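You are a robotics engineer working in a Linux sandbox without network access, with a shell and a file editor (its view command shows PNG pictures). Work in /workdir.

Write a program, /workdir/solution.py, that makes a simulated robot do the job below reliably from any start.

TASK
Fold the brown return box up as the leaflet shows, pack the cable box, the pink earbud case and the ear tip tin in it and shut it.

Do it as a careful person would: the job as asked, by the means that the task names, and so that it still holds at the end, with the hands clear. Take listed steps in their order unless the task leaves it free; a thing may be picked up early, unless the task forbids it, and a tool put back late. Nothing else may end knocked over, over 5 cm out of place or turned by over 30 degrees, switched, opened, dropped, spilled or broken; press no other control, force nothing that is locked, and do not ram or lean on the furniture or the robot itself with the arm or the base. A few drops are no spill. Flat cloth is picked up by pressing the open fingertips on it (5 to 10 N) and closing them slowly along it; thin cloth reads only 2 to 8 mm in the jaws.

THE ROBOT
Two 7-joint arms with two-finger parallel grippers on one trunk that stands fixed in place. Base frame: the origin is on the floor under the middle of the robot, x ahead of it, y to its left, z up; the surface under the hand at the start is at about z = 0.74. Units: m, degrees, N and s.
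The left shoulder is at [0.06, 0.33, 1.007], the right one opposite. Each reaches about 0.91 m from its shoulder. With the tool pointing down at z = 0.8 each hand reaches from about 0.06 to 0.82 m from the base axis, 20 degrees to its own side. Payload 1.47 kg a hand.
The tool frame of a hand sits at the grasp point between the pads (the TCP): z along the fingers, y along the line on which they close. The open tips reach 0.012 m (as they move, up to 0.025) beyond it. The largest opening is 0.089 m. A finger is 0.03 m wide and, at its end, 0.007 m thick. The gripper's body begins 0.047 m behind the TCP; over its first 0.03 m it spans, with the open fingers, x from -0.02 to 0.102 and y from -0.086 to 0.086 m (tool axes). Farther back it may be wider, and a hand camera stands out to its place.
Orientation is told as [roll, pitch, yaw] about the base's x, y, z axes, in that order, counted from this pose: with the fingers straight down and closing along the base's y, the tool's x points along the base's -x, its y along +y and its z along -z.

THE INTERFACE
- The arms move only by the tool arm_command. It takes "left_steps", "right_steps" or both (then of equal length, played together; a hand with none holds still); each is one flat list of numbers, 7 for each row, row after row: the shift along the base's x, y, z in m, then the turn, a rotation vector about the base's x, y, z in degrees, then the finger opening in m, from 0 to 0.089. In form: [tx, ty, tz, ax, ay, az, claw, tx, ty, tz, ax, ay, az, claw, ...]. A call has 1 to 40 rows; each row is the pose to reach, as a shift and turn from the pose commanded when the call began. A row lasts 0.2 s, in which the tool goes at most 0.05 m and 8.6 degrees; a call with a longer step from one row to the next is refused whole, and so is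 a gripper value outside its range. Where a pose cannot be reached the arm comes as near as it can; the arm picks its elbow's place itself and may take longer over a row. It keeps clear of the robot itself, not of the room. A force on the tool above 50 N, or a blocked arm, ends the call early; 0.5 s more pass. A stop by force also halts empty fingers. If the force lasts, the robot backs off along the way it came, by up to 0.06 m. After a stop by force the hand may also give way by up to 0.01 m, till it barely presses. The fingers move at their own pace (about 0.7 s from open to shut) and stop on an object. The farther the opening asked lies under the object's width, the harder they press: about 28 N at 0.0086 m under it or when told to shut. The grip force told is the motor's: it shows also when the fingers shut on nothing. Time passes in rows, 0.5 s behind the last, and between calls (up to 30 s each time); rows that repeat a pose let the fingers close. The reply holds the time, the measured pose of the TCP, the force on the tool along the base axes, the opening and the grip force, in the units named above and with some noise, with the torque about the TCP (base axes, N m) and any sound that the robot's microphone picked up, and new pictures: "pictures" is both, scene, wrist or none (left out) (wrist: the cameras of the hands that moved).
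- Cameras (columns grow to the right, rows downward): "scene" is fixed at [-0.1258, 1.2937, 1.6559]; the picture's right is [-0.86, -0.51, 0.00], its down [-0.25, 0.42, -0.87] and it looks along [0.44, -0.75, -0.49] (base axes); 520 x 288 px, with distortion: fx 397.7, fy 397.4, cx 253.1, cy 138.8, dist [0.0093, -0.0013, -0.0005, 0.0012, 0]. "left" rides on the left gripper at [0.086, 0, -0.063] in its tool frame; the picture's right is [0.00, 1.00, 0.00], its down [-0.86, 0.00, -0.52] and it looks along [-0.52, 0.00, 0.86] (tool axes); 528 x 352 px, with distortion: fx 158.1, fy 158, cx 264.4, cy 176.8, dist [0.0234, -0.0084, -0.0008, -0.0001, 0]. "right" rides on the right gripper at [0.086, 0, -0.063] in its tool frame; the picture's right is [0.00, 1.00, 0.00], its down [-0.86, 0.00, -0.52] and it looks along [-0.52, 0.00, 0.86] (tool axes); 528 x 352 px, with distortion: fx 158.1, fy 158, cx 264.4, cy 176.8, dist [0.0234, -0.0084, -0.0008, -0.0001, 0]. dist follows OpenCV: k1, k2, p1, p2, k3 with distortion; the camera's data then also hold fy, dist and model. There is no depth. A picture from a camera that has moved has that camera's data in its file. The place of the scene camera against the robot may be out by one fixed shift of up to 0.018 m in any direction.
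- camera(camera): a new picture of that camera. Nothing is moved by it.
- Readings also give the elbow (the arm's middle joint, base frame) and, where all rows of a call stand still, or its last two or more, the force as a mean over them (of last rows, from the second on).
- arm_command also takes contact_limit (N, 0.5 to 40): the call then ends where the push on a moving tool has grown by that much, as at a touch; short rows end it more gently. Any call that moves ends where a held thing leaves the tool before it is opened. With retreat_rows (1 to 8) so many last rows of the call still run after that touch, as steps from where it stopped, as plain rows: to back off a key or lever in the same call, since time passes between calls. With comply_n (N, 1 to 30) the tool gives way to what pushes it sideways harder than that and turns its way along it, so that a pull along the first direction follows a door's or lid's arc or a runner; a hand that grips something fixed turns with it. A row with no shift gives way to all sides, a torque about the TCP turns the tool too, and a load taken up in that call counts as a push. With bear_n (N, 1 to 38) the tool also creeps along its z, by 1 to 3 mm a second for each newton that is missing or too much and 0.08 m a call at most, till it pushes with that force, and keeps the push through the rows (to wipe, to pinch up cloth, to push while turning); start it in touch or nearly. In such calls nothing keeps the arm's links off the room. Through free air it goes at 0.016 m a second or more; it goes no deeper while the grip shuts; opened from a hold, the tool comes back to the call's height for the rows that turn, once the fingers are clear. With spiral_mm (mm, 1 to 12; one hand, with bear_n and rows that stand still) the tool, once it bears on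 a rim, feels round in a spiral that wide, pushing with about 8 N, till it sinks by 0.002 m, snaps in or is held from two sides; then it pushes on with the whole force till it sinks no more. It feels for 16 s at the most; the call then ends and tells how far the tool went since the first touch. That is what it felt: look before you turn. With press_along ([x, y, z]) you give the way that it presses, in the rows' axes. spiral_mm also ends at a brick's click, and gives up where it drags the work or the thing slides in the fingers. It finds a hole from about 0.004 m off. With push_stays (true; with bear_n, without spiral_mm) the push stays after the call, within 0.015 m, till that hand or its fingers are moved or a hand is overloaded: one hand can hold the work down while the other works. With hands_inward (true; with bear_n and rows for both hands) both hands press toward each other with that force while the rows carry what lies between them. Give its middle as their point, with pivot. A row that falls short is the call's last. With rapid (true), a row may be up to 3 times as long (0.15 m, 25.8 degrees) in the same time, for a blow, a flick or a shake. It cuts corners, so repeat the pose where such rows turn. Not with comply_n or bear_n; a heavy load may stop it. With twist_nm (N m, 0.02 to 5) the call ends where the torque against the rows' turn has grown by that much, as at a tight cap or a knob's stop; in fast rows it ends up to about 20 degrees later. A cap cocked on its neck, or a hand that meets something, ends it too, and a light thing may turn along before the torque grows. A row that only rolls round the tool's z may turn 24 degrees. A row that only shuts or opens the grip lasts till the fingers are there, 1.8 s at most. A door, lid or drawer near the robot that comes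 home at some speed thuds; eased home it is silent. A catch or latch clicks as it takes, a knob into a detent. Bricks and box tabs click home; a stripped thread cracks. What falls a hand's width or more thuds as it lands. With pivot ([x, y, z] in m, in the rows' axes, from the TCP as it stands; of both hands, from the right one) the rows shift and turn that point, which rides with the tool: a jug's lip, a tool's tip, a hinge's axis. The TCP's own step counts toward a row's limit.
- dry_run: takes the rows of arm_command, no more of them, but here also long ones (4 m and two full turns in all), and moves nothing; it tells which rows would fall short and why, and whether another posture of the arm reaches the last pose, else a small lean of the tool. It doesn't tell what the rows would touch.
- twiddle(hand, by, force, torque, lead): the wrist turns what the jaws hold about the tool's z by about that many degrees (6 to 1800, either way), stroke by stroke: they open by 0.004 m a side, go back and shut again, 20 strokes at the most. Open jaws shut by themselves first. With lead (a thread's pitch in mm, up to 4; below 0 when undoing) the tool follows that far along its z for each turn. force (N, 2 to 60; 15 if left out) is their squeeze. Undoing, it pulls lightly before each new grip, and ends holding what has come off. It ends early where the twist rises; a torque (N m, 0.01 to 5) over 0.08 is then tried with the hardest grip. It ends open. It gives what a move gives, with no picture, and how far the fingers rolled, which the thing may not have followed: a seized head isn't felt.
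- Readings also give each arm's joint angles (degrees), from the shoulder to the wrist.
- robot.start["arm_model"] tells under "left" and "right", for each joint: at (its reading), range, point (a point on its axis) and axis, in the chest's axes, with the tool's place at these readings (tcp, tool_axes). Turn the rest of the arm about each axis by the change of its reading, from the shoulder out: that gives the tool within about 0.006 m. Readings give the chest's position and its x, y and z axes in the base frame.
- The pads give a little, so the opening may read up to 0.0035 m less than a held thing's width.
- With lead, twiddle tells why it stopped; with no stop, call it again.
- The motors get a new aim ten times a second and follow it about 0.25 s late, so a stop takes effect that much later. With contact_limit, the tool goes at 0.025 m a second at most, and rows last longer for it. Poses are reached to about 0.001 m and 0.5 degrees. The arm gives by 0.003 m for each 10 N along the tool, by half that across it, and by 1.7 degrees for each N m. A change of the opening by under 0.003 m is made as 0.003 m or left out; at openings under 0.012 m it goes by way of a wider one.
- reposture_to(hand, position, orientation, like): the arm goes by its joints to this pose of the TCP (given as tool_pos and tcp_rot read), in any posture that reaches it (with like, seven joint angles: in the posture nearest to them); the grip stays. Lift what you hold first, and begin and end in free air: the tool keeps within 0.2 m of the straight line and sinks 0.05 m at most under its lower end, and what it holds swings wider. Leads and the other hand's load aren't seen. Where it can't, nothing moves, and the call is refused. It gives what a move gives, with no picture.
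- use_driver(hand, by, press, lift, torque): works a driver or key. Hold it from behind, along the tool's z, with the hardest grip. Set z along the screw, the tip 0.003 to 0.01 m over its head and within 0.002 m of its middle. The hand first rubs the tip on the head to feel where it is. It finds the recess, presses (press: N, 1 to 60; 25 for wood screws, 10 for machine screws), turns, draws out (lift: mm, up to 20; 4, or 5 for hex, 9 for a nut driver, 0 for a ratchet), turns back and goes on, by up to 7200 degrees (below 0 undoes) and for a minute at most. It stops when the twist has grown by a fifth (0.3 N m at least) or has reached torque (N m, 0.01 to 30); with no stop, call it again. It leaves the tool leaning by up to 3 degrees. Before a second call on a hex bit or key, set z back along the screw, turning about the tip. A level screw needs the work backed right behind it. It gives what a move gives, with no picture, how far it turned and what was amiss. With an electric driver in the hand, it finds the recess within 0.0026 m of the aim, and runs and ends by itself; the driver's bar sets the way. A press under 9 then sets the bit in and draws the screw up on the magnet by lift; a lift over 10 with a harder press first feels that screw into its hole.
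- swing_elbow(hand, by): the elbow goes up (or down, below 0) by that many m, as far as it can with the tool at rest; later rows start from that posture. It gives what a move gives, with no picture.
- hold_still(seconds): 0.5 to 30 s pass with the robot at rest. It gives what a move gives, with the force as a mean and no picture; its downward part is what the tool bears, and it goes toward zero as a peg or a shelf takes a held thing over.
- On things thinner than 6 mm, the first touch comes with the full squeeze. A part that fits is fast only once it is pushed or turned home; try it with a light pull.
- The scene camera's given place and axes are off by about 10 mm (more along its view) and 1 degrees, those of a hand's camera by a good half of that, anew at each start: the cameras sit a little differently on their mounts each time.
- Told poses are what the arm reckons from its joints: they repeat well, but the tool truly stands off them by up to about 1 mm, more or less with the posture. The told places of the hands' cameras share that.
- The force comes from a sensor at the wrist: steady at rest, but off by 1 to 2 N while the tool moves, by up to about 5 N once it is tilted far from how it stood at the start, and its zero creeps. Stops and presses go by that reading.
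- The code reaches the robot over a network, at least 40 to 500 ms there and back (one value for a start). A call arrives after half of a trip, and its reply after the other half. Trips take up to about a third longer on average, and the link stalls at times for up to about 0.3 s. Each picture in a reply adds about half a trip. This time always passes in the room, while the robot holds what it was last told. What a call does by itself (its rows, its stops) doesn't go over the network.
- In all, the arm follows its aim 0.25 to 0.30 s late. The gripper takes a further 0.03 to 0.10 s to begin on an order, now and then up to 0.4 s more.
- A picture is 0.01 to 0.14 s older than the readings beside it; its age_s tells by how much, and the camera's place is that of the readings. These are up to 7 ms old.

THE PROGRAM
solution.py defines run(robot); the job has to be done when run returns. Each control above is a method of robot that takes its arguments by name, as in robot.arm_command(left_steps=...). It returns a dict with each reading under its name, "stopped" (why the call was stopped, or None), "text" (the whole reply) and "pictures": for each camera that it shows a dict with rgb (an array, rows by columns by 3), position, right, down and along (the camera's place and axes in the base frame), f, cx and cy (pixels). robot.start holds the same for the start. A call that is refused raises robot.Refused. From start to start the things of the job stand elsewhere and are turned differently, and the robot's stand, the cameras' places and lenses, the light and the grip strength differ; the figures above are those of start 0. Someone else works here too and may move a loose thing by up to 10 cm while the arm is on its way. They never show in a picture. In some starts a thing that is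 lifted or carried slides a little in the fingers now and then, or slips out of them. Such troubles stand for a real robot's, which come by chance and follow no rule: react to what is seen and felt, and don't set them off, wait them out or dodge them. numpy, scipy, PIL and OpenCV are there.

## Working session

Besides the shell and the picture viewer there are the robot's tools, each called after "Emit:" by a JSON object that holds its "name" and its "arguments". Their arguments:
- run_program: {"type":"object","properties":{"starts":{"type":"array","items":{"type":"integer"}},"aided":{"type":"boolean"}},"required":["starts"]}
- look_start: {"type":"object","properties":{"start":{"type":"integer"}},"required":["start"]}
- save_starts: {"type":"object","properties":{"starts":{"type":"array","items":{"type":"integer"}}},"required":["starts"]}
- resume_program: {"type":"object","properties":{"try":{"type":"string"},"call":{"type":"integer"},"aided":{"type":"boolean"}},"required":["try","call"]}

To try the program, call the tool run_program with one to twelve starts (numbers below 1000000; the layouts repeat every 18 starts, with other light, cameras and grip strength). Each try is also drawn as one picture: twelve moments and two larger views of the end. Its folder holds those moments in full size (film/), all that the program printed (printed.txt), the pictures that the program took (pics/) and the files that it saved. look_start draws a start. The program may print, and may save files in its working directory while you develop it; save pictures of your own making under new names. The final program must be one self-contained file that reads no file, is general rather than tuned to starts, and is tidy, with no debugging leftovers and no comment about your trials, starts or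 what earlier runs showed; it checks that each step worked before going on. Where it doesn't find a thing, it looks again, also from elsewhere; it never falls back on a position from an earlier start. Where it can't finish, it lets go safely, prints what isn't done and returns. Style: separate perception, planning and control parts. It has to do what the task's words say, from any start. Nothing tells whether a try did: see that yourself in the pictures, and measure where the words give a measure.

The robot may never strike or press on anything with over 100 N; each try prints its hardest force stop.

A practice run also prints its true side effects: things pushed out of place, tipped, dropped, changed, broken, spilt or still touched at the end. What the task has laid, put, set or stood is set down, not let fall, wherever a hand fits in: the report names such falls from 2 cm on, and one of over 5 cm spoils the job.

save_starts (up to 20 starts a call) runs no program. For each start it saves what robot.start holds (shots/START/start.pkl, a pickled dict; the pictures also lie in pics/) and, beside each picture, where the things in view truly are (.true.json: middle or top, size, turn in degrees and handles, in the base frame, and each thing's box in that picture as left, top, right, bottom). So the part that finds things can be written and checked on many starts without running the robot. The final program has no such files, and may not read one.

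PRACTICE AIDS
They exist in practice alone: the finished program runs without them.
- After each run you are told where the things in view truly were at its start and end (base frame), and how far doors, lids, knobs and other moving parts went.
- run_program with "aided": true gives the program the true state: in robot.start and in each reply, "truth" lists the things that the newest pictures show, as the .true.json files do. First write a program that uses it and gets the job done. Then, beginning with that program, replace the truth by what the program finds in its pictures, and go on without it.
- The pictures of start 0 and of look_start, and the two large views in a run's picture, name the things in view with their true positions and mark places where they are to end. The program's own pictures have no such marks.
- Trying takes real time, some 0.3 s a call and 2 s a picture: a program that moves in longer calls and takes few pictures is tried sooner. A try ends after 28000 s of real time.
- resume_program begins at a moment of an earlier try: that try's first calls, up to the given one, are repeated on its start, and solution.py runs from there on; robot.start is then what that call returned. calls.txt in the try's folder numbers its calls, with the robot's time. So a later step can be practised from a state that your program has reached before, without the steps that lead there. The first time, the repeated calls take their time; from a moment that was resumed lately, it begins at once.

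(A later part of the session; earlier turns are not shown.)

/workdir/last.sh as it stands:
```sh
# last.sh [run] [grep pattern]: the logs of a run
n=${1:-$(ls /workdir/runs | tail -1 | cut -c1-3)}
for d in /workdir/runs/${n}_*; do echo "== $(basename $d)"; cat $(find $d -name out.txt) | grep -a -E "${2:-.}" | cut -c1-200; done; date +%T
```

```bash
cd /workdir && ./last.sh 052 '^\[|^[a-zA-Z]|stopped|reach|note_things|unwind|J\(|stray|shut_lid|see|set_down' | cut -c1-150
```

```text
== 052_start16
resumed 051_start16/state_08.pkl 1
[8] crease the back wall call 169 t=0 cpu=0 (509,20,-90) (17,-13,-5) (167,-118,-37)
  #171 travel R J(168,-38,-120,96,-36,68,58)  
  #172 see R q0.88 mv1.8 err(0,0,0) bw=-0 tip=-3 | LS=91 RS=92 LF=90 RF=90 LB=92 RB=93 FW=90 WT=81 IW=98
  #174 travel R e(6,-2,64) J(175,-68,-91,81,-69,95,76)  right hand out of reach, approached as far as the arm can: row 11 (row 11: joint 1 at its end 
crease the back wall: the right hand cannot reach there
  #176 withdraw:114 R e(1,2,1) J(176,-65,-94,80,-66,94,75)  
  #180 sweep_views:124 R J(135,-61,-75,93,-59,102,55)  
  #182 see L q0.90 mv1.6 err(0,-1,0)  | 
  #182 see R q0.78 mv2.1 err(-2,-1,0)  | 
  #185 see L q0.77 mv4.2 err(1,3,1)  | 
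  #185 see R q0.94 mv1.8 err(-1,-1,0)  | 
  #188 travel R J(160,-66,-90,93,-66,89,72)  
  #189 see R q0.91 mv1.5 err(-1,0,0) bw=-0 tip=-3 | 
  #190 travel R e(10,2,64) J(175,-69,-91,80,-70,96,75)  right hand out of reach, approached as far as the arm can: row 4 (row 4: joint 1 at its end (1
crease the back wall: the right hand cannot reach there
  #192 withdraw:114 R J(175,-65,-94,80,-66,94,75)  
  #196 sweep_views:124 R J(135,-60,-76,92,-59,102,55)  
  #198 see L q0.81 mv2.4 err(1,-2,1)  | 
  #198 see R q0.77 mv1.4 err(-2,-1,0)  | 
  #201 see L q0.72 mv4.0 err(1,2,0)  | 
  #201 see R q0.94 mv1.4 err(-1,-1,0)  | 
  #204 travel R J(160,-66,-90,92,-66,89,72)  
  #205 see R q0.90 mv1.2 err(0,-1,0) bw=-0 tip=-3 | 
  #206 travel R e(6,2,62) J(176,-67,-93,80,-68,94,75)  right hand out of reach, approached as far as the arm can: row 4 (row 4: joint 1 at its end (1 
crease the back wall: the right hand cannot reach there
FAILED crease the back wall
14:04:06
```

```bash
cd /workdir && ls && wc -l src/*.py && cat build.py && cat last.sh
```

```text
build.py
dev
last.sh
pics
runs
shots
solution.py
src
src_046
src_051
start0
v
  267 src/a_geometry.py
  410 src/b_perception.py
  429 src/c_planning.py
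  153 src/d_control.py
  580 src/e_job.py
  116 src/z_debug.py
 1955 total
"build.py final | build.py [last=99 tries=4 pics=a,b fine=who]   (a resumed run finds its state file by itself)"
import sys
src=''.join(open(f'/workdir/src/{n}.py').read() for n in ('a_geometry','b_perception','c_planning','d_control','e_job'))
if sys.argv[1:]!=['final']:
    o=dict(a.split('=') for a in sys.argv[1:]); L=lambda k:[p for p in o.get(k,'').split(',') if p]
    src+=open('/workdir/src/z_debug.py').read()+f"\nLAST={o.get('last',99)}; TRIES={o.get('tries',4)}; PICS={L('pics')}; FINE={L('fine')}\n"
    if 'hook' in o: src+=open(o['hook']).read()
open('/workdir/solution.py','w').write(src); compile(src,'solution.py','exec')
# last.sh [run] [grep pattern]: the logs of a run
n=${1:-$(ls /workdir/runs | tail -1 | cut -c1-3)}
for d in /workdir/runs/${n}_*; do echo "== $(basename $d)"; cat $(find $d -name out.txt) | grep -a -E "${2:-.}" | cut -c1-200; done; date +%T
```

```bash
cd /workdir && cat src/d_control.py
```

```text
# ======================================================================================
# Control: poses in, calls to the robot out
# ======================================================================================

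class Arms:
    """Moves the hands along lists of poses, and tells what they feel and see."""

    def __init__(self, robot):
        self.robot, self.reply = robot, robot.start
        self.aim = {hand: self.pose(hand) for hand in HANDS}
        self.adrift = set()
        self.mounts = {hand: np.zeros(6) for hand in HANDS}
        self.clicks = 0

    def pose(self, hand):
        turn = Rotation.from_euler("xyz", self.reply[f"{hand}_tcp_rot"], degrees=True).as_matrix()
        return Pose(np.array(self.reply[f"{hand}_tool_pos"]) * 1000 - DESK, turn @ FINGERS_DOWN,
                    self.reply[f"{hand}_opening"] * 1000)

    def force(self, hand):
        return np.array(self.reply[f"{hand}_force"])

    def grips(self, hand, width, tolerance):
        return abs(self.pose(hand).opening - width) < tolerance and self.reply[f"{hand}_grasp_force"] > 4

    def view(self, hand, picture):
        other, elbow = self.pose(OTHER[hand]), np.array(self.reply[f"{OTHER[hand]}_elbow"]) * 1000 - DESK
        forearm = np.c_[np.linspace(wrist(other), elbow, 7), np.full(7, 65)]
        balls = np.vstack([hand_balls(self.pose(hand), camera=False), hand_balls(other), forearm])
        return View(picture, hand, balls, self.mounts)

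    def look(self, hand):
        return self.view(hand, self.robot.camera(camera=hand)["pictures"][hand])

    def move(self, paths, pace=40.0, turn=8.0, rest=1, carrying=False, **options):
        """Play paths for one or both hands.  Gives False if a touch that was asked for ended them."""
        rows = cut_into_rows({hand: [self.aim[hand], *path] for hand, path in paths.items()}, pace, turn)
        rows += rows[-1:] * rest
        while rows:
            count = next((k for k, row in enumerate(rows) if k == 40 or any(
                angle_between(self.aim[hand].axes, pose.axes) > 170 for hand, pose in row.items())), len(rows))
            stopped = self._send(rows[:count], options)
            if not stopped:
                rows = rows[count:]
            elif "held thing left" in stopped and not carrying:
                row = re.search(r"stopped in row (\d+)", self.reply["text"])
                rows = rows[max(int(row.group(1)) - 1, 1) if row else count:]
            elif "as much as was asked" in stopped:
                return False
            else:
                raise Trouble(stopped)
        return True

    def _send(self, rows, options):
        steps = {}
        for hand in rows[0]:
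            aim = self.aim[hand]
            steps[f"{hand}_steps"] = [float(number) for row in rows for number in (
                *(row[hand].p - aim.p) / 1000,
                *Rotation.from_matrix(row[hand].axes @ aim.axes.T).as_rotvec(degrees=True),
                np.clip(row[hand].opening, 0, WIDE) / 1000)]
        self._call(self.robot.arm_command, **steps, **options)
        text, stopped = self.reply["text"], self.reply["stopped"]
        self.clicks += sum(line.count("click") for line in re.findall(r"heard:.*", text))
        for hand, goal in rows[-1].items():
            self.aim[hand] = goal
            short = f"{hand} hand out of reach" in text
            if stopped or short or "bear_n" in options:
                self._take_over(hand)
                self.adrift.add(hand)
            if short and not stopped and np.linalg.norm(self.pose(hand).p - goal.p) > 12:
                stopped = f"the {hand} hand cannot reach there"
        return stopped

    def _call(self, control, **arguments):
        try:
            self.reply = control(**arguments)
        except self.robot.Refused as refusal:
            raise Trouble(f"refused: {refusal}") from None

    def _take_over(self, hand):
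        self.aim[hand] = self.pose(hand).opened(self.aim[hand].opening)

    def travel(self, hand, goal, height=165.0):
        """Through free air to a pose in free air."""
        start = self.aim[hand]
        if np.linalg.norm(goal.p - start.p) < 25 and angle_between(start.axes, goal.axes) < 10:
            height = 0
        self.move({hand: transit(hand, start, goal, height)}, rest=2 if hand in self.adrift else 1)
        if hand in self.adrift:
            self.adrift.remove(hand)
            self._take_over(hand)
            self.move({hand: [goal]})

    def twisted(self, hand):
        """Whether the upper arm or the forearm has rolled so far that a joint may soon be at its end."""
        angles = self.reply[f"{hand}_joint angles"]
        return max(abs(angles[2]), abs(angles[4])) > 100

    def unwind(self, hand, pose):
        """Go to a pose with the elbow up and the last joint in the middle of its range."""
        way, _ = outward(hand, pose.p)
        swing = -SIGN[hand] * np.degrees(np.arctan2(way[1], way[0]))
        roll = SIGN[hand] * hand_yaw(hand, pose) - 180 + swing
        angles = Rotation.from_matrix(pose.axes @ FINGERS_DOWN).as_euler("xyz", degrees=True)
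        self._call(self.robot.reposture_to, hand=hand, position=((pose.p + DESK) / 1000).tolist(),
                   orientation=angles.tolist(), like=[float(swing), 5.0, 0.0, 105.0, 0.0, 70.0, float(roll)])
        self.wait(0.5)
        self._take_over(hand)
        self.adrift.discard(hand)

    def wait(self, seconds):
        self._call(self.robot.hold_still, seconds=seconds)

    def press(self, hand, pose, force=32.0):
        """Bear down at a pose and keep bearing, slanted so that the arm's give does not drag."""
        way, distance = outward(hand, pose.p)
        down = -unit(way * np.interp(distance, [300, 600], [0.6, 0.42]) + Z)
        if not self.move({hand: [pose - 2 * down]}, pace=5, contact_limit=8.0):
            raise Trouble("the hand met something on its way down")
        self.move({hand: [self.aim[hand]]}, rest=7, bear_n=float(-down[2] * force), push_stays=True,
                  press_along=down.tolist())
        if self.force(hand)[2] < force / 2 or self.pose(hand).p[2] > pose.p[2] + 2:
            raise Trouble("the hand does not bear on the card")

    def feel_desk(self, hand, pose):
        """How far above a pose the fingertips meet something."""
        self.move({hand: [pose + 15 * Z, pose + 4 * Z]}, pace=25)
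        self.move({hand: [pose - 4 * Z]}, pace=0.6, contact_limit=1.5, rest=0)
        return self.pose(hand).p[2] - pose.p[2]

    def make_up(self, hand, share):
        """Aim on by a share of what the arm has given under its load."""
        aim = self.aim[hand]
        self.move({hand: [aim + share * (aim.p - self.pose(hand).p)]}, pace=3)

    def squeeze(self, hand, opening):
        self.move({hand: [self.aim[hand].opened(opening)]}, rest=2)

    def let_go(self, hand):
        """If the jaws hold something, lower it until it is borne, and open them."""
        pose = self.pose(hand)
        if pose.opening > 1.5 and self.reply[f"{hand}_grasp_force"] > 4:
            self.move({hand: [self.aim[hand] - max(pose.p[2] - 28, 1) * Z]}, pace=4, contact_limit=3.0)
            self.squeeze(hand, pose.opening + 14)

    def set_down(self, hand, pose, depth=8.0):
        """Lower what the hand holds until it stands; gives how far above the pose that was."""
        self.move({hand: [pose + 12 * Z]}, pace=15, rest=0, carrying=True, contact_limit=5.0) and self.move(
            {hand: [pose - depth * Z]}, pace=2, rest=0, carrying=True, contact_limit=3.0)
        return self.pose(hand).p[2] - pose.p[2]
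```

```bash
cd /workdir && cat src/e_job.py
```

```text
# ======================================================================================
# The job
# ======================================================================================

def doubt(panel, angles):
    return [{panel: float(angle)} for angle in angles]


def panel_doubt(panel):
    return doubt(panel, range(0, 95, 9))


def ear_doubt(side, end):
    return doubt(f"{side} {end} ear", range(-45, 100, 9))


def side_doubts(side):
    return [panel_doubt(f"{side} side"), ear_doubt(side, "front"), ear_doubt(side, "back")]


def walls(front, top, inner):
    return {"front wall": front, "wall top": top, "inner wall": inner}


def tray(tipped, back_wall):
    return {"tipped": tipped, "back wall": back_wall}


UPRIGHT_DOUBTS = [doubt(f"{side} side", (72, 80, 88)) for side in HANDS]
LATCHED = walls(90, 82, 98)
STRAIGHT_WALL = [walls(0, 0, 0), walls(0, 4, 11), walls(0, 10, 4), walls(25, 11, 4), walls(44, 11, 4)]
BENT_WALL = [walls(front, *rest) for front in (15, 30, 45, 60) for rest in ((25, 30), (42, 45), (52, 62))]
TRAY_DOUBT = [tray(a, 0) for a in (28, 34, 40, 46)] + [tray(0, a) for a in (0, 25, 33, 41, 50)]
OPEN_LID = doubt("back wall", (25, 33, 41, 50))
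BENT_LID = [{"back wall": back, "lid": lid} for back, lid in ((40, 0), (50, 15), (50, 48), (70, 48), (87, 92))]
SHUT = {"back wall": 87, "lid": 92, "flap": 90, "left wing": 90, "right wing": 90}


class Job:
    """The steps of the leaflet and the packing, each with its check."""

    def __init__(self, robot):
        self.arms = Arms(robot)
        self.box = self.site = self.desk = self.free = self.holding = None
        self.things, self.packed = {}, set()

    def steps(self):
        return [("find the box and the things", self.survey),
                ("raise the right side", partial(self.raise_side, "right")),
                ("raise the left side", partial(self.raise_side, "left")),
                ("lay the box crosswise", self.lay_crosswise),
                ("fold the back ears in", partial(self.fold_ears, "back")),
                ("fold the front ears in", partial(self.fold_ears, "front")),
                ("raise the front wall", self.raise_front_wall),
                ("lock the inner wall", self.lock_inner_wall),
                ("crease the back wall", self.tip_tray),
                ("fold the left wing", partial(self.fold_wing, "left")),
                ("fold the right wing", partial(self.fold_wing, "right")),
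                ("fold the flap", self.fold_flap),
                ("raise the back wall", self.lower_tray),
                *((f"pack the {name}", partial(self.pack, name)) for name in PACKING),
                ("shut the lid", self.shut_lid)]

    def attempt(self, name, step, tries=6):
        for count in range(tries):
            try:
                if count:
                    self.withdraw()
                    self.look_around()
                step()
                return True
            except Trouble as trouble:
                print(f"{name}: {trouble}")
        return False

    # ---- moving in the box's axes

    def go(self, hand, path, **options):
        return self.arms.move({hand: [self.box.pose(pose) for pose in path]}, **options)

    def go_both(self, left, right, **options):
        """Both hands get rows, so that one that only presses keeps its push."""
        paths = {hand: [self.box.pose(pose) for pose in path] or [self.arms.aim[hand]]
                 for hand, path in zip(HANDS, (left, right))}
        self.arms.move(paths, **options)

    def travel_height(self):
        return max(165.0, max(face[..., 2].max() for face in self.box.faces().values()) + 75)

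    def travel(self, hand, pose):
        if self.arms.twisted(hand):
            self.go_home(hand)
        self.arms.travel(hand, pose, self.travel_height())

    def fly(self, hand, pose):
        self.travel(hand, self.box.pose(pose))

    def go_home(self, hand, *busy):
        pose = home(hand, self.box.y, self.arms.aim[OTHER[hand]].p[1], *busy)
        self.arms.travel(hand, pose, self.travel_height())
        if self.arms.twisted(hand):
            self.arms.move({hand: [pose + 80 * Z]})
            self.arms.unwind(hand, pose + 80 * Z)

    def release(self):
        if self.holding:
            hand, self.holding = self.holding[0], None
            self.go_home(hand)

    def withdraw(self):
        """Let go of whatever the jaws hold and take both hands away."""
        self.holding = None
        for hand in sorted(HANDS, key=lambda hand: -self.arms.pose(hand).p[2]):
            self.arms.let_go(hand)
            self.arms.move({hand: [self.arms.aim[hand] + max(120 - self.arms.aim[hand].p[2], 10) * Z]}, pace=20)
        if self.box:
            for hand in HANDS:
                self.go_home(hand)

    # ---- looking

    def sweep_views(self):
        """Pairs of pictures of the desk, each from other places."""
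        for x, y, yaw in ((560, 165, 180), (480, 185, 90), (440, 230, 180), (520, 260, 135), (420, 150, 200)):
            self.arms.move({hand: transit(hand, self.arms.aim[hand], hover(x, s * y - 15, s * yaw, 270), 0)
                            for hand, s in SIGN.items()})
            yield [self.arms.look(hand) for hand in HANDS]

    def survey(self):
        """Find the blank and the things, learn how the cameras sit, and plan where to work."""
        pictures = self.arms.reply["pictures"]
        views = [self.arms.view(hand, pictures[hand]) for hand in HANDS if hand in pictures]
        for hand in HANDS:
            self.arms.unwind(hand, hover(430, 240 * SIGN[hand], 180, 280))
        for pair in self.sweep_views():
            views = views[-4:] + pair
            if len(views) < 6:
                continue
            guess = search_box(views, Box(500, 0, 0), np.arange(0, 360, 5))
            box, quality = fit_box(views, guess, calibrate=True, spans=(10, 6, 3, 2.5))
            for view in views:
                view.mask_robot()
            things = [find_thing(views, thing) for thing in THINGS]
            if quality > 0.8 and all(things):
                self.box, self.things = box, {thing.name: thing for thing in things}
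                self.desk = DeskMap(views, box, things)
                self.site = choose_site(self.desk)
                self.free = keep_free(box, self.site, sides_done=False)
                return
        raise Trouble("they are not all in sight")

    def look_around(self):
        """Find the box and the things again, wherever they have got to."""
        if self.box is None:
            return
        missing, best = set(self.things) - self.packed, (self.box, 0.45)
        for pair in self.sweep_views():
            fits = [locate_box(view, self.box, []) for view in pair]
            best = max(best, *fits, key=lambda fit: fit[1])
            missing -= self.note_things(pair, 450)
            if best[1] > 0.6 and not missing:
                break
        self.box = best[0]
        for hand in HANDS:
            self.go_home(hand)

    def sight(self, views, name, within):
        """A thing as these pictures show it, on the free desk and not too far from where it was."""
        thing = self.things[name]
        return find_thing(views, thing,
                          lambda foot: np.linalg.norm(foot - thing.foot) < within and self.desk.room(foot) > 8)

    def note_things(self, views, within=130):
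        """Follow things that have moved; gives the names of all that were seen."""
        seen = {name: self.sight(views, name, 60 if name in self.packed else within) for name in self.things}
        for name, found in seen.items():
            if found and np.linalg.norm(found.foot - self.things[name].foot) > 12:
                self.things[name] = found
        return {name for name, found in seen.items() if found}

    def observe(self, hand, *doubts):
        """Look at the box from where the hand is; gives how far it was from where it was known."""
        view = self.arms.look(hand)
        box, quality = locate_box(view, self.box, doubts)
        if quality < 0.45:
            raise Trouble("the box does not look as it should")
        moved, self.box = self.box.offset(box), box
        self.note_things([view])
        return moved

    def inspect(self, hand, lookout, *doubts):
        for _ in range(3):
            self.fly(hand, lookout)
            if self.observe(hand, *doubts) < 20:
                return
        raise Trouble("the box does not stay where it is")

    def expect(self, panel, least):
        if self.box.fold(panel) < least:
            raise Trouble(f"the {panel} stands at {self.box.fold(panel):.0f} degrees only")

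    # ---- making room and holding the box down

    def in_the_way(self):
        return [name for name, thing in self.things.items()
                if self.free is not None and DESK_GRID.read(self.free, thing.hull()).min() < 4]

    def clear_things(self):
        for _ in range(6):
            if not self.in_the_way():
                return
            self.release()
            self.park(self.in_the_way()[0])
        raise Trouble("things are in the way")

    def prepare(self, hand, lookout, hold, *doubts):
        """Have the other hand hold the box down, and see the box from this one."""
        other = OTHER[hand]
        for _ in range(4):
            self.clear_things()
            if self.holding != (other, *hold.p):
                self.release()
                self.go_home(hand)
                self.fly(other, hold + 70 * Z)
                self.fly(hand, lookout)
                if self.observe(hand, *doubts) > 12 or self.in_the_way():
                    self.go_home(hand)
                    self.go_home(other)
                    continue
                self.holding = (other, *hold.p)
                self.go(other, way_down(hold, self.box), pace=20, rest=0)
                self.arms.press(other, self.box.pose(hold))
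            self.fly(hand, lookout)
            if self.observe(hand, *doubts) < 12 and not self.in_the_way():
                return
            self.go_home(hand)
            self.release()
        raise Trouble("the box does not stay where it is")

    # ---- folding

    def push_on(self, hand, crease):
        return self.arms.force(hand) @ self.box.axes @ crease.way

    def curl_edge(self, hand, crease, top=40):
        """Feel for the desk and the panel's edge and curl it up.  Gives the crease as felt."""
        self.fly(hand, crease.at_edge(7) + 70 * Z)
        rise = self.arms.feel_desk(hand, self.box.pose(crease.at_edge(7)))
        crease = crease.shifted((rise - 0.5) * Z)
        self.go(hand, [crease.at_edge(2), crease.at_edge(-4.5)], pace=1.5, rest=2)
        pose, aim = self.arms.pose(hand), self.arms.aim[hand]
        held_back = (pose.p - aim.p) @ self.box.axes @ crease.way + (pose.opening - aim.opening) / 2
        crease = crease.shifted((held_back - 4.5) * crease.way)
        compliance = give(hand, self.box, crease.hinge)
        self.go(hand, crease.curl(compliance, 0), pace=2, rest=2)
        missing = crease.PUSH - self.push_on(hand, crease)
        deeper = crease.shifted(-0.8 * np.clip(missing, -3, 5) * crease.way)
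        self.go(hand, deeper.curl(compliance, 0) * 2 + deeper.curl(compliance, top), pace=3, rest=2)
        caught = self.push_on(hand, crease) > 4
        self.go(hand, crease.let_go(), pace=6)
        if not caught:
            raise Trouble("the finger slid off the edge")
        return crease

    def fold_panel(self, hand, panel, crease, top, lean, dwell, spread=False):
        """Fold a panel over and hold it there for `dwell` seconds, so that the crease sets."""
        if self.box.fold(panel) < 25:
            crease = self.curl_edge(hand, crease)
        else:
            self.fly(hand, crease.let_go()[-1] + 70 * Z)
            self.go(hand, crease.let_go()[-1:], pace=20)
        if not self.go(hand, crease.hook(), pace=4, rest=0, contact_limit=8.0):
            raise Trouble(f"the finger did not get under the {panel}")
        self.go(hand, crease.fold_over(top, lean), pace=7, rest=2)
        self.arms.wait(0.4 * dwell)
        self.arms.make_up(hand, 0.4)
        self.arms.wait(0.6 * dwell)
        self.go(hand, crease.leave(top, lean, spread), pace=12, rest=0)
        self.box = self.box.folded({panel: top / 2})

    def raise_side(self, side):
        lookout, panel = hover(60, 160 * SIGN[side], 180), f"{side} side"
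        self.free = keep_free(self.box, self.site, sides_done=False)
        if side == "left" and choose_side_place(self.box, self.site) is not self.box:
            self.carry_box(choose_side_place(self.box, self.site))
        self.prepare(side, lookout, side_holder(OTHER[side], self.box), panel_doubt(panel))
        self.fold_panel(side, panel, SIDES[side], 165, 12, dwell=7, spread=True)
        self.inspect(side, lookout, *side_doubts(side))
        self.expect(panel, 60)

    def carry_box(self, goal):
        """Take the blank by its right side and lay it down elsewhere."""
        lookout = hover(60, -130, 180)
        self.clear_things()
        self.release()
        self.go_home("left")
        self.inspect("right", lookout, *side_doubts("right"))
        if self.box.offset(goal) < 20:
            return
        if self.in_the_way():
            raise Trouble("a thing has been put in the way")
        lean = np.clip(90 - self.box.fold("right side"), 4, 25)
        self.fly("right", side_grip(lean, 44) + 70 * Z)
        self.go("right", [side_grip(lean, 44)], pace=20)
        self.arms.squeeze("right", 0)
        if not self.arms.grips("right", CARD, 2):
            raise Trouble("the jaws missed the side")
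        lifted = side_grip(25, 0) + 30 * Z
        self.go("right", [lifted], pace=10, turn=4, carrying=True)
        places = box_way(self.box, goal)
        try:
            self.arms.move({"right": [place.pose(lifted) for place in places]}, pace=18, turn=6, carrying=True)
        finally:
            self.box = nearest_place(places, lifted, self.arms.pose("right"))
        self.go("right", [side_grip(6, 0) + 12 * Z], pace=10, turn=4, rest=0, carrying=True)
        rise = self.arms.set_down("right", self.box.pose(side_grip(0, 0)), depth=3)
        self.go("right", [side_grip(0, 0) + rise * Z, side_grip(0, 36) + rise * Z], rest=2)
        self.box = self.box.folded({"right side": 86})
        self.inspect("right", lookout, *side_doubts("right"))
        if self.box.offset(goal) > 20:
            raise Trouble("the blank slid in the jaws")

    def lay_crosswise(self):
        self.free = keep_free(self.box, self.site, sides_done=True)
        self.carry_box(self.site)
        self.free = keep_free(self.box, self.box, sides_done=True)

    def fold_ears(self, end):
        hand, way = ("left", -1) if end == "front" else ("right", 1)
        lookout = hover(130 * way, 20, -90)
        doubts = [ear_doubt(side, end) for side in HANDS] + UPRIGHT_DOUBTS
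        self.prepare(hand, lookout, end_holder(OTHER[hand]), *doubts)
        for side in HANDS:
            if self.box.fold(f"{side} {end} ear") < 65:
                sweep, back = ear_sweep(side, way)
                self.fly(hand, sweep[0])
                self.go(hand, sweep, pace=10, rest=0)
                self.arms.wait(3.5)
                self.go(hand, back, pace=15, rest=0)
        self.inspect(hand, lookout, *doubts)
        for side in HANDS:
            self.expect(f"{side} {end} ear", 65)

    def raise_front_wall(self):
        lookout = hover(-130, 20, -90)
        self.prepare("left", lookout, end_holder("right"), STRAIGHT_WALL)
        for side in HANDS:
            nudge = side_nudge(side)
            self.fly("left", nudge[0])
            self.go("left", nudge, pace=12, rest=2)
            self.go("left", nudge[::-1], pace=20, rest=0)
            self.box = self.box.folded({f"{side} side": 88})
        hook, lift, away = front_wall_lift(self.curl_edge("left", INNER_WALL, top=45))
        if not self.go("left", hook, pace=4, rest=0, contact_limit=8.0):
            raise Trouble("the finger did not get under the inner wall")
        self.go("left", lift, pace=6, rest=2)
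        self.go("left", away, pace=10, rest=0)
        self.box = self.box.folded(walls(44, 11, 4))
        self.inspect("left", lookout, STRAIGHT_WALL)
        self.expect("front wall", 25)

    def lock_inner_wall(self):
        bent = self.box.fold("wall top") + self.box.fold("inner wall") > 45
        if self.holding is None:
            self.prepare("left", hover(-130, 20, -90), end_holder("right"),
                         BENT_WALL + [LATCHED] if bent else STRAIGHT_WALL)
        clicks = self.arms.clicks
        approach, roll = inner_wall_roll(bent)
        self.fly("left", approach[0])
        self.go("left", approach, pace=20, rest=0)
        self.box = self.box.folded(walls(45, 52, 62))
        self.go("left", roll, pace=5)
        self.arms.wait(2.0)
        if not any(self.pinch_walls() for _ in range(3)):
            raise Trouble("the inner wall does not close on the ears")
        self.go("left", [wall_pinch(0, 9), hover(-58, 0, -90, 14, 30)], rest=2)
        self.go("left", [hover(-58, 0, -90, 70, 30), hover(-58, 0, -90, 70, 0)], pace=20, rest=2)
        for v, depth in ((0, 5), (50, 7), (-50, 7)):
            if self.arms.clicks < clicks + 2:
                self.go("left", [hover(-58, v, -90, 62, 0), hover(-58, v, -90, 57, 0)], rest=0)
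                self.go("left", [hover(-58, v, -90, 53 - depth, 0)], pace=2)
                self.go("left", [hover(-58, v, -90, 62, 0)], rest=0)
        self.box = self.box.folded(LATCHED)
        self.go_home("left")
        self.holding = None
        self.inspect("right", hover(20, 20, -90), BENT_WALL + [LATCHED])
        self.expect("inner wall", 80)
        self.box = self.box.folded(LATCHED)

    def pinch_walls(self):
        """Squeeze the inner wall home, drawing it up so that its tabs ride over the floor."""
        self.go("left", [wall_pinch(*row) for row in ((31, 12), (31, 5), (24, 5), (18, 6), (10, 8))], pace=3)
        for height in (9, 11, 13, 15):
            self.go("left", [wall_pinch(0, height)], rest=2)
            if 7 < self.arms.pose("left").opening < 10.8:
                return True
        return False

    def grip_front_wall(self, height):
        tipped = self.box.fold("tipped")
        astride = wall_grip(height, tipped, 40)
        self.fly("right", astride - 65 * astride.axes[:, 2])
        if not self.go("right", [astride], pace=20, contact_limit=10.0):
            raise Trouble("a finger met the front wall")
        self.arms.squeeze("right", 0)
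        if not self.arms.grips("right", 9.5, 3):
            raise Trouble("the jaws missed the front wall")

    def swing_tray(self, height, start, end):
        path = [wall_grip(height, angle, 0) for angle in np.linspace(start, end, int(abs(end - start) / 10) + 2)]
        self.go("right", path, pace=15, turn=6, carrying=True)

    def let_tray_go(self, height, tipped):
        self.arms.squeeze("right", 34)
        astride = wall_grip(height, tipped, 34)
        self.go("right", [astride - 60 * astride.axes[:, 2]], pace=20, rest=0)

    def tip_tray(self):
        """Crease the back wall by tipping the tray over it, and leave the lid lying flat."""
        lookout = hover(20, 20, -90)
        self.clear_things()
        self.inspect("right", lookout, TRAY_DOUBT)
        self.grip_front_wall(18)
        self.swing_tray(18, self.box.fold("tipped"), 91)
        self.arms.wait(2.0)
        self.swing_tray(18, 91, 38)
        self.let_tray_go(18, 38)
        self.box = self.box.folded(tray(38, 0))
        self.inspect("right", hover(60, 20, -90, 170), TRAY_DOUBT)
        self.expect("tipped", 25)
        self.box = self.box.folded({"back wall": 0})

    def hold_lid(self, lookout, panel):
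        doubts = [panel_doubt(panel)] if self.holding else [TRAY_DOUBT, panel_doubt(panel)]
        self.prepare("right", lookout, LID_HOLDER, *doubts)
        self.box = self.box.folded(tray(38, 0))

    def fold_wing(self, side):
        lookout, panel = hover(260, 110 * SIGN[side], 180), f"{side} wing"
        self.hold_lid(lookout, panel)
        self.fold_panel("right", panel, WINGS[side], 165, 12, dwell=2.5)
        self.inspect("right", lookout, panel_doubt(panel))
        self.expect(panel, 65)

    def fold_flap(self):
        lookout = hover(310, 20, -90)
        self.hold_lid(lookout, "flap")
        self.fold_panel("right", "flap", FLAP, 104, 30, dwell=1.5)
        self.inspect("right", lookout, panel_doubt("flap"))
        self.expect("flap", 32)

    def lower_tray(self):
        """Set the tray back on its floor, which lifts the back wall and the lid."""
        lookout = hover(20, 20, -90, 180)
        self.go_home("right")
        self.release()
        self.free = None
        self.inspect("right", lookout, TRAY_DOUBT)
        if self.box.fold("tipped") > 10:
            self.grip_front_wall(26)
            self.swing_tray(26, self.box.fold("tipped"), 0)
            self.let_tray_go(26, 0)
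            self.box = self.box.folded(tray(0, 35))
            self.inspect("right", lookout, TRAY_DOUBT)
        self.expect("back wall", 15)
        self.box = self.box.folded({"tipped": 0})

    # ---- handling the things

    def obstacles(self, name):
        return Obstacles(self.desk, self.box, [thing for thing in self.things.values() if thing.name != name])

    def pick(self, name, span):
        """Look at a thing from close by and grip it.  Gives the hand and its pose."""
        for _ in range(4):
            thing = self.things[name]
            hand = nearer_hand(thing.foot)
            grip = choose_grip(hand, thing, span, self.obstacles(name))
            self.go_home(OTHER[hand], thing.y)
            self.travel(hand, grip.opened(WIDE) + 82 * Z)
            found = self.sight([self.arms.look(hand)], name, 150)
            if found is None:
                raise Trouble(f"the {name} is not where it was")
            self.things[name] = found
            turn = 0 if thing.round else wrap(found.yaw - thing.yaw, period=180)
            if np.linalg.norm(found.foot - thing.foot) < 15 and abs(turn) < 20:
                break
        else:
            raise Trouble(f"the {name} does not stay where it is")
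        grip = grip.turned(spin(Z, turn), thing.foot) + (found.foot - thing.foot)
        self.arms.move({hand: [grip + 55 * Z, grip + 25 * Z]}, pace=25)
        if not self.arms.move({hand: [grip]}, pace=5, contact_limit=5.0):
            raise Trouble(f"a finger met the {name}")
        self.arms.squeeze(hand, span - 9)
        if not self.arms.grips(hand, span, 4.5):
            raise Trouble(f"the jaws missed the {name}")
        return hand, grip.opened(span - 9)

    def put(self, hand, way, pose, span):
        """Carry a thing along a way and set it down; gives how far above the pose it stood."""
        self.arms.move({hand: way}, pace=25, carrying=True)
        if not self.arms.grips(hand, span, 4.5):
            raise Trouble("it slipped out of the jaws")
        rise = self.arms.set_down(hand, pose)
        self.arms.squeeze(hand, span + 7)
        self.arms.move({hand: [self.arms.aim[hand] + 50 * Z]}, pace=15, rest=0)
        return rise

    def park(self, name):
        """Move a thing to where it is out of the way."""
        hand, grip = self.pick(name, self.things[name].width)
        thing = self.things[name]
        others = [other for other in self.things.values() if other is not thing]
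        spot = choose_parking(thing, others, self.desk, self.free)
        there = grip + (spot - thing.foot)
        self.go_home(OTHER[hand], thing.y, spot[1])
        self.put(hand, [grip + CARRY_HEIGHT * Z, there + CARRY_HEIGHT * Z], there, thing.width)
        self.things[name] = thing.at(*spot[:2], thing.yaw)

    def pack(self, name):
        thing, span = self.things[name], packing_span(self.things[name])
        self.packed.discard(name)
        if not lies_packed(thing, self.box) or can_grip(thing, span, self.obstacles(name)):
            hand, grip = self.pick(name, span)
            way, slot = way_into_tray(hand, self.things[name], grip, self.box, self.obstacles(name))
            rise = self.put(hand, way, slot, span)
            self.things[name] = self.things[name].at(*slot.p[:2], slot.yaw() + 90 * (span == thing.length))
            self.inspect(hand, hover(0, 20, -90, 180), OPEN_LID)
            if rise > 8 or not lies_packed(self.things[name], self.box):
                raise Trouble("it does not lie well in the tray")
        self.packed.add(name)

    # ---- shutting

    def shut_lid(self):
        """The right hand swings the lid over; the left one steadies the tray, then tucks the flap in."""
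        self.go_home("right")
        self.inspect("left", hover(-70, 20, -90, 180), BENT_LID if self.box.fold("lid") else OPEN_LID)
        start = min(self.box.fold("back wall"), 60)
        seat = front_pusher(-63, 53, x=-3)
        steady = seat - give("left", self.box, seat.p) @ [-2, 0, 14]
        self.fly("left", seat + [-20, 0, 50])
        self.fly("right", under_lid(start) + [28, 0, 95])
        self.go_both([seat + 4 * Z], [under_lid(start) + 20 * X], pace=25)
        self.go_both([steady], [], pace=5, rest=2)
        self.box = self.box.folded(BENT_LID[2])
        rising = [under_lid(angle) for angle in np.linspace(start, 85, 6)]
        self.go_both([], rising + [on_lid(88).opened(70)] + [on_lid(gape) for gape in (80, 70, 62, 55)], pace=12)
        self.go_both([seat, front_pusher(-63, 53, 38, -14), front_pusher(-63, 46, 42)], [], pace=4)
        self.go_both([], [on_lid(gape) for gape in (48, 42, 35, 28, 25)], pace=4)
        self.go_both([front_pusher(-70, 47, 42), front_pusher(-105, 60, 40), front_pusher(-108, 100)], [], pace=15)
        self.go_both([on_flap(25, 35, 45)] + [on_flap(25, fold) for fold in (45, 60, 75, 90, 100, 107)], [], pace=5)
        self.go_both([front_pusher(-48, 65)], [on_lid(17)], pace=3)
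        self.go_both([front_pusher(-75, 68), front_pusher(-120, 110)], [], pace=12, rest=0)
        self.go_both([], [on_lid(10, 28), on_lid(4, 22), on_lid(1, 18)], pace=4, rest=2)
        borne_up = self.arms.pose("right").p[2] - self.arms.aim["right"].p[2]
        lifted = on_lid(0, 18).opened(86)
        self.go("right", [lifted + 4 * Z, lifted + [20, 0, 90]], pace=10, rest=0)
        if borne_up > 6:
            raise Trouble("the lid does not go down")
        self.go_home("right")
        self.fly("left", hover(0, 60, -90, 170))
        view = self.arms.look("left")
        box, quality = locate_box(view, self.box.folded(SHUT), [])
        if quality < 0.3 or view.stray_card(box) > 0.08:
            raise Trouble("the lid has not stayed shut")
        self.box = box


def run(robot):
    job = Job(robot)
    steps = job.steps()
    for index, (name, step) in enumerate(steps):
        if not job.attempt(name, step):
            print("Not done:", "; ".join(name for name, _ in steps[index:]))
            break
    if not job.attempt("take the hands away", job.withdraw, tries=1):
        print("Not done: take the hands away")
```

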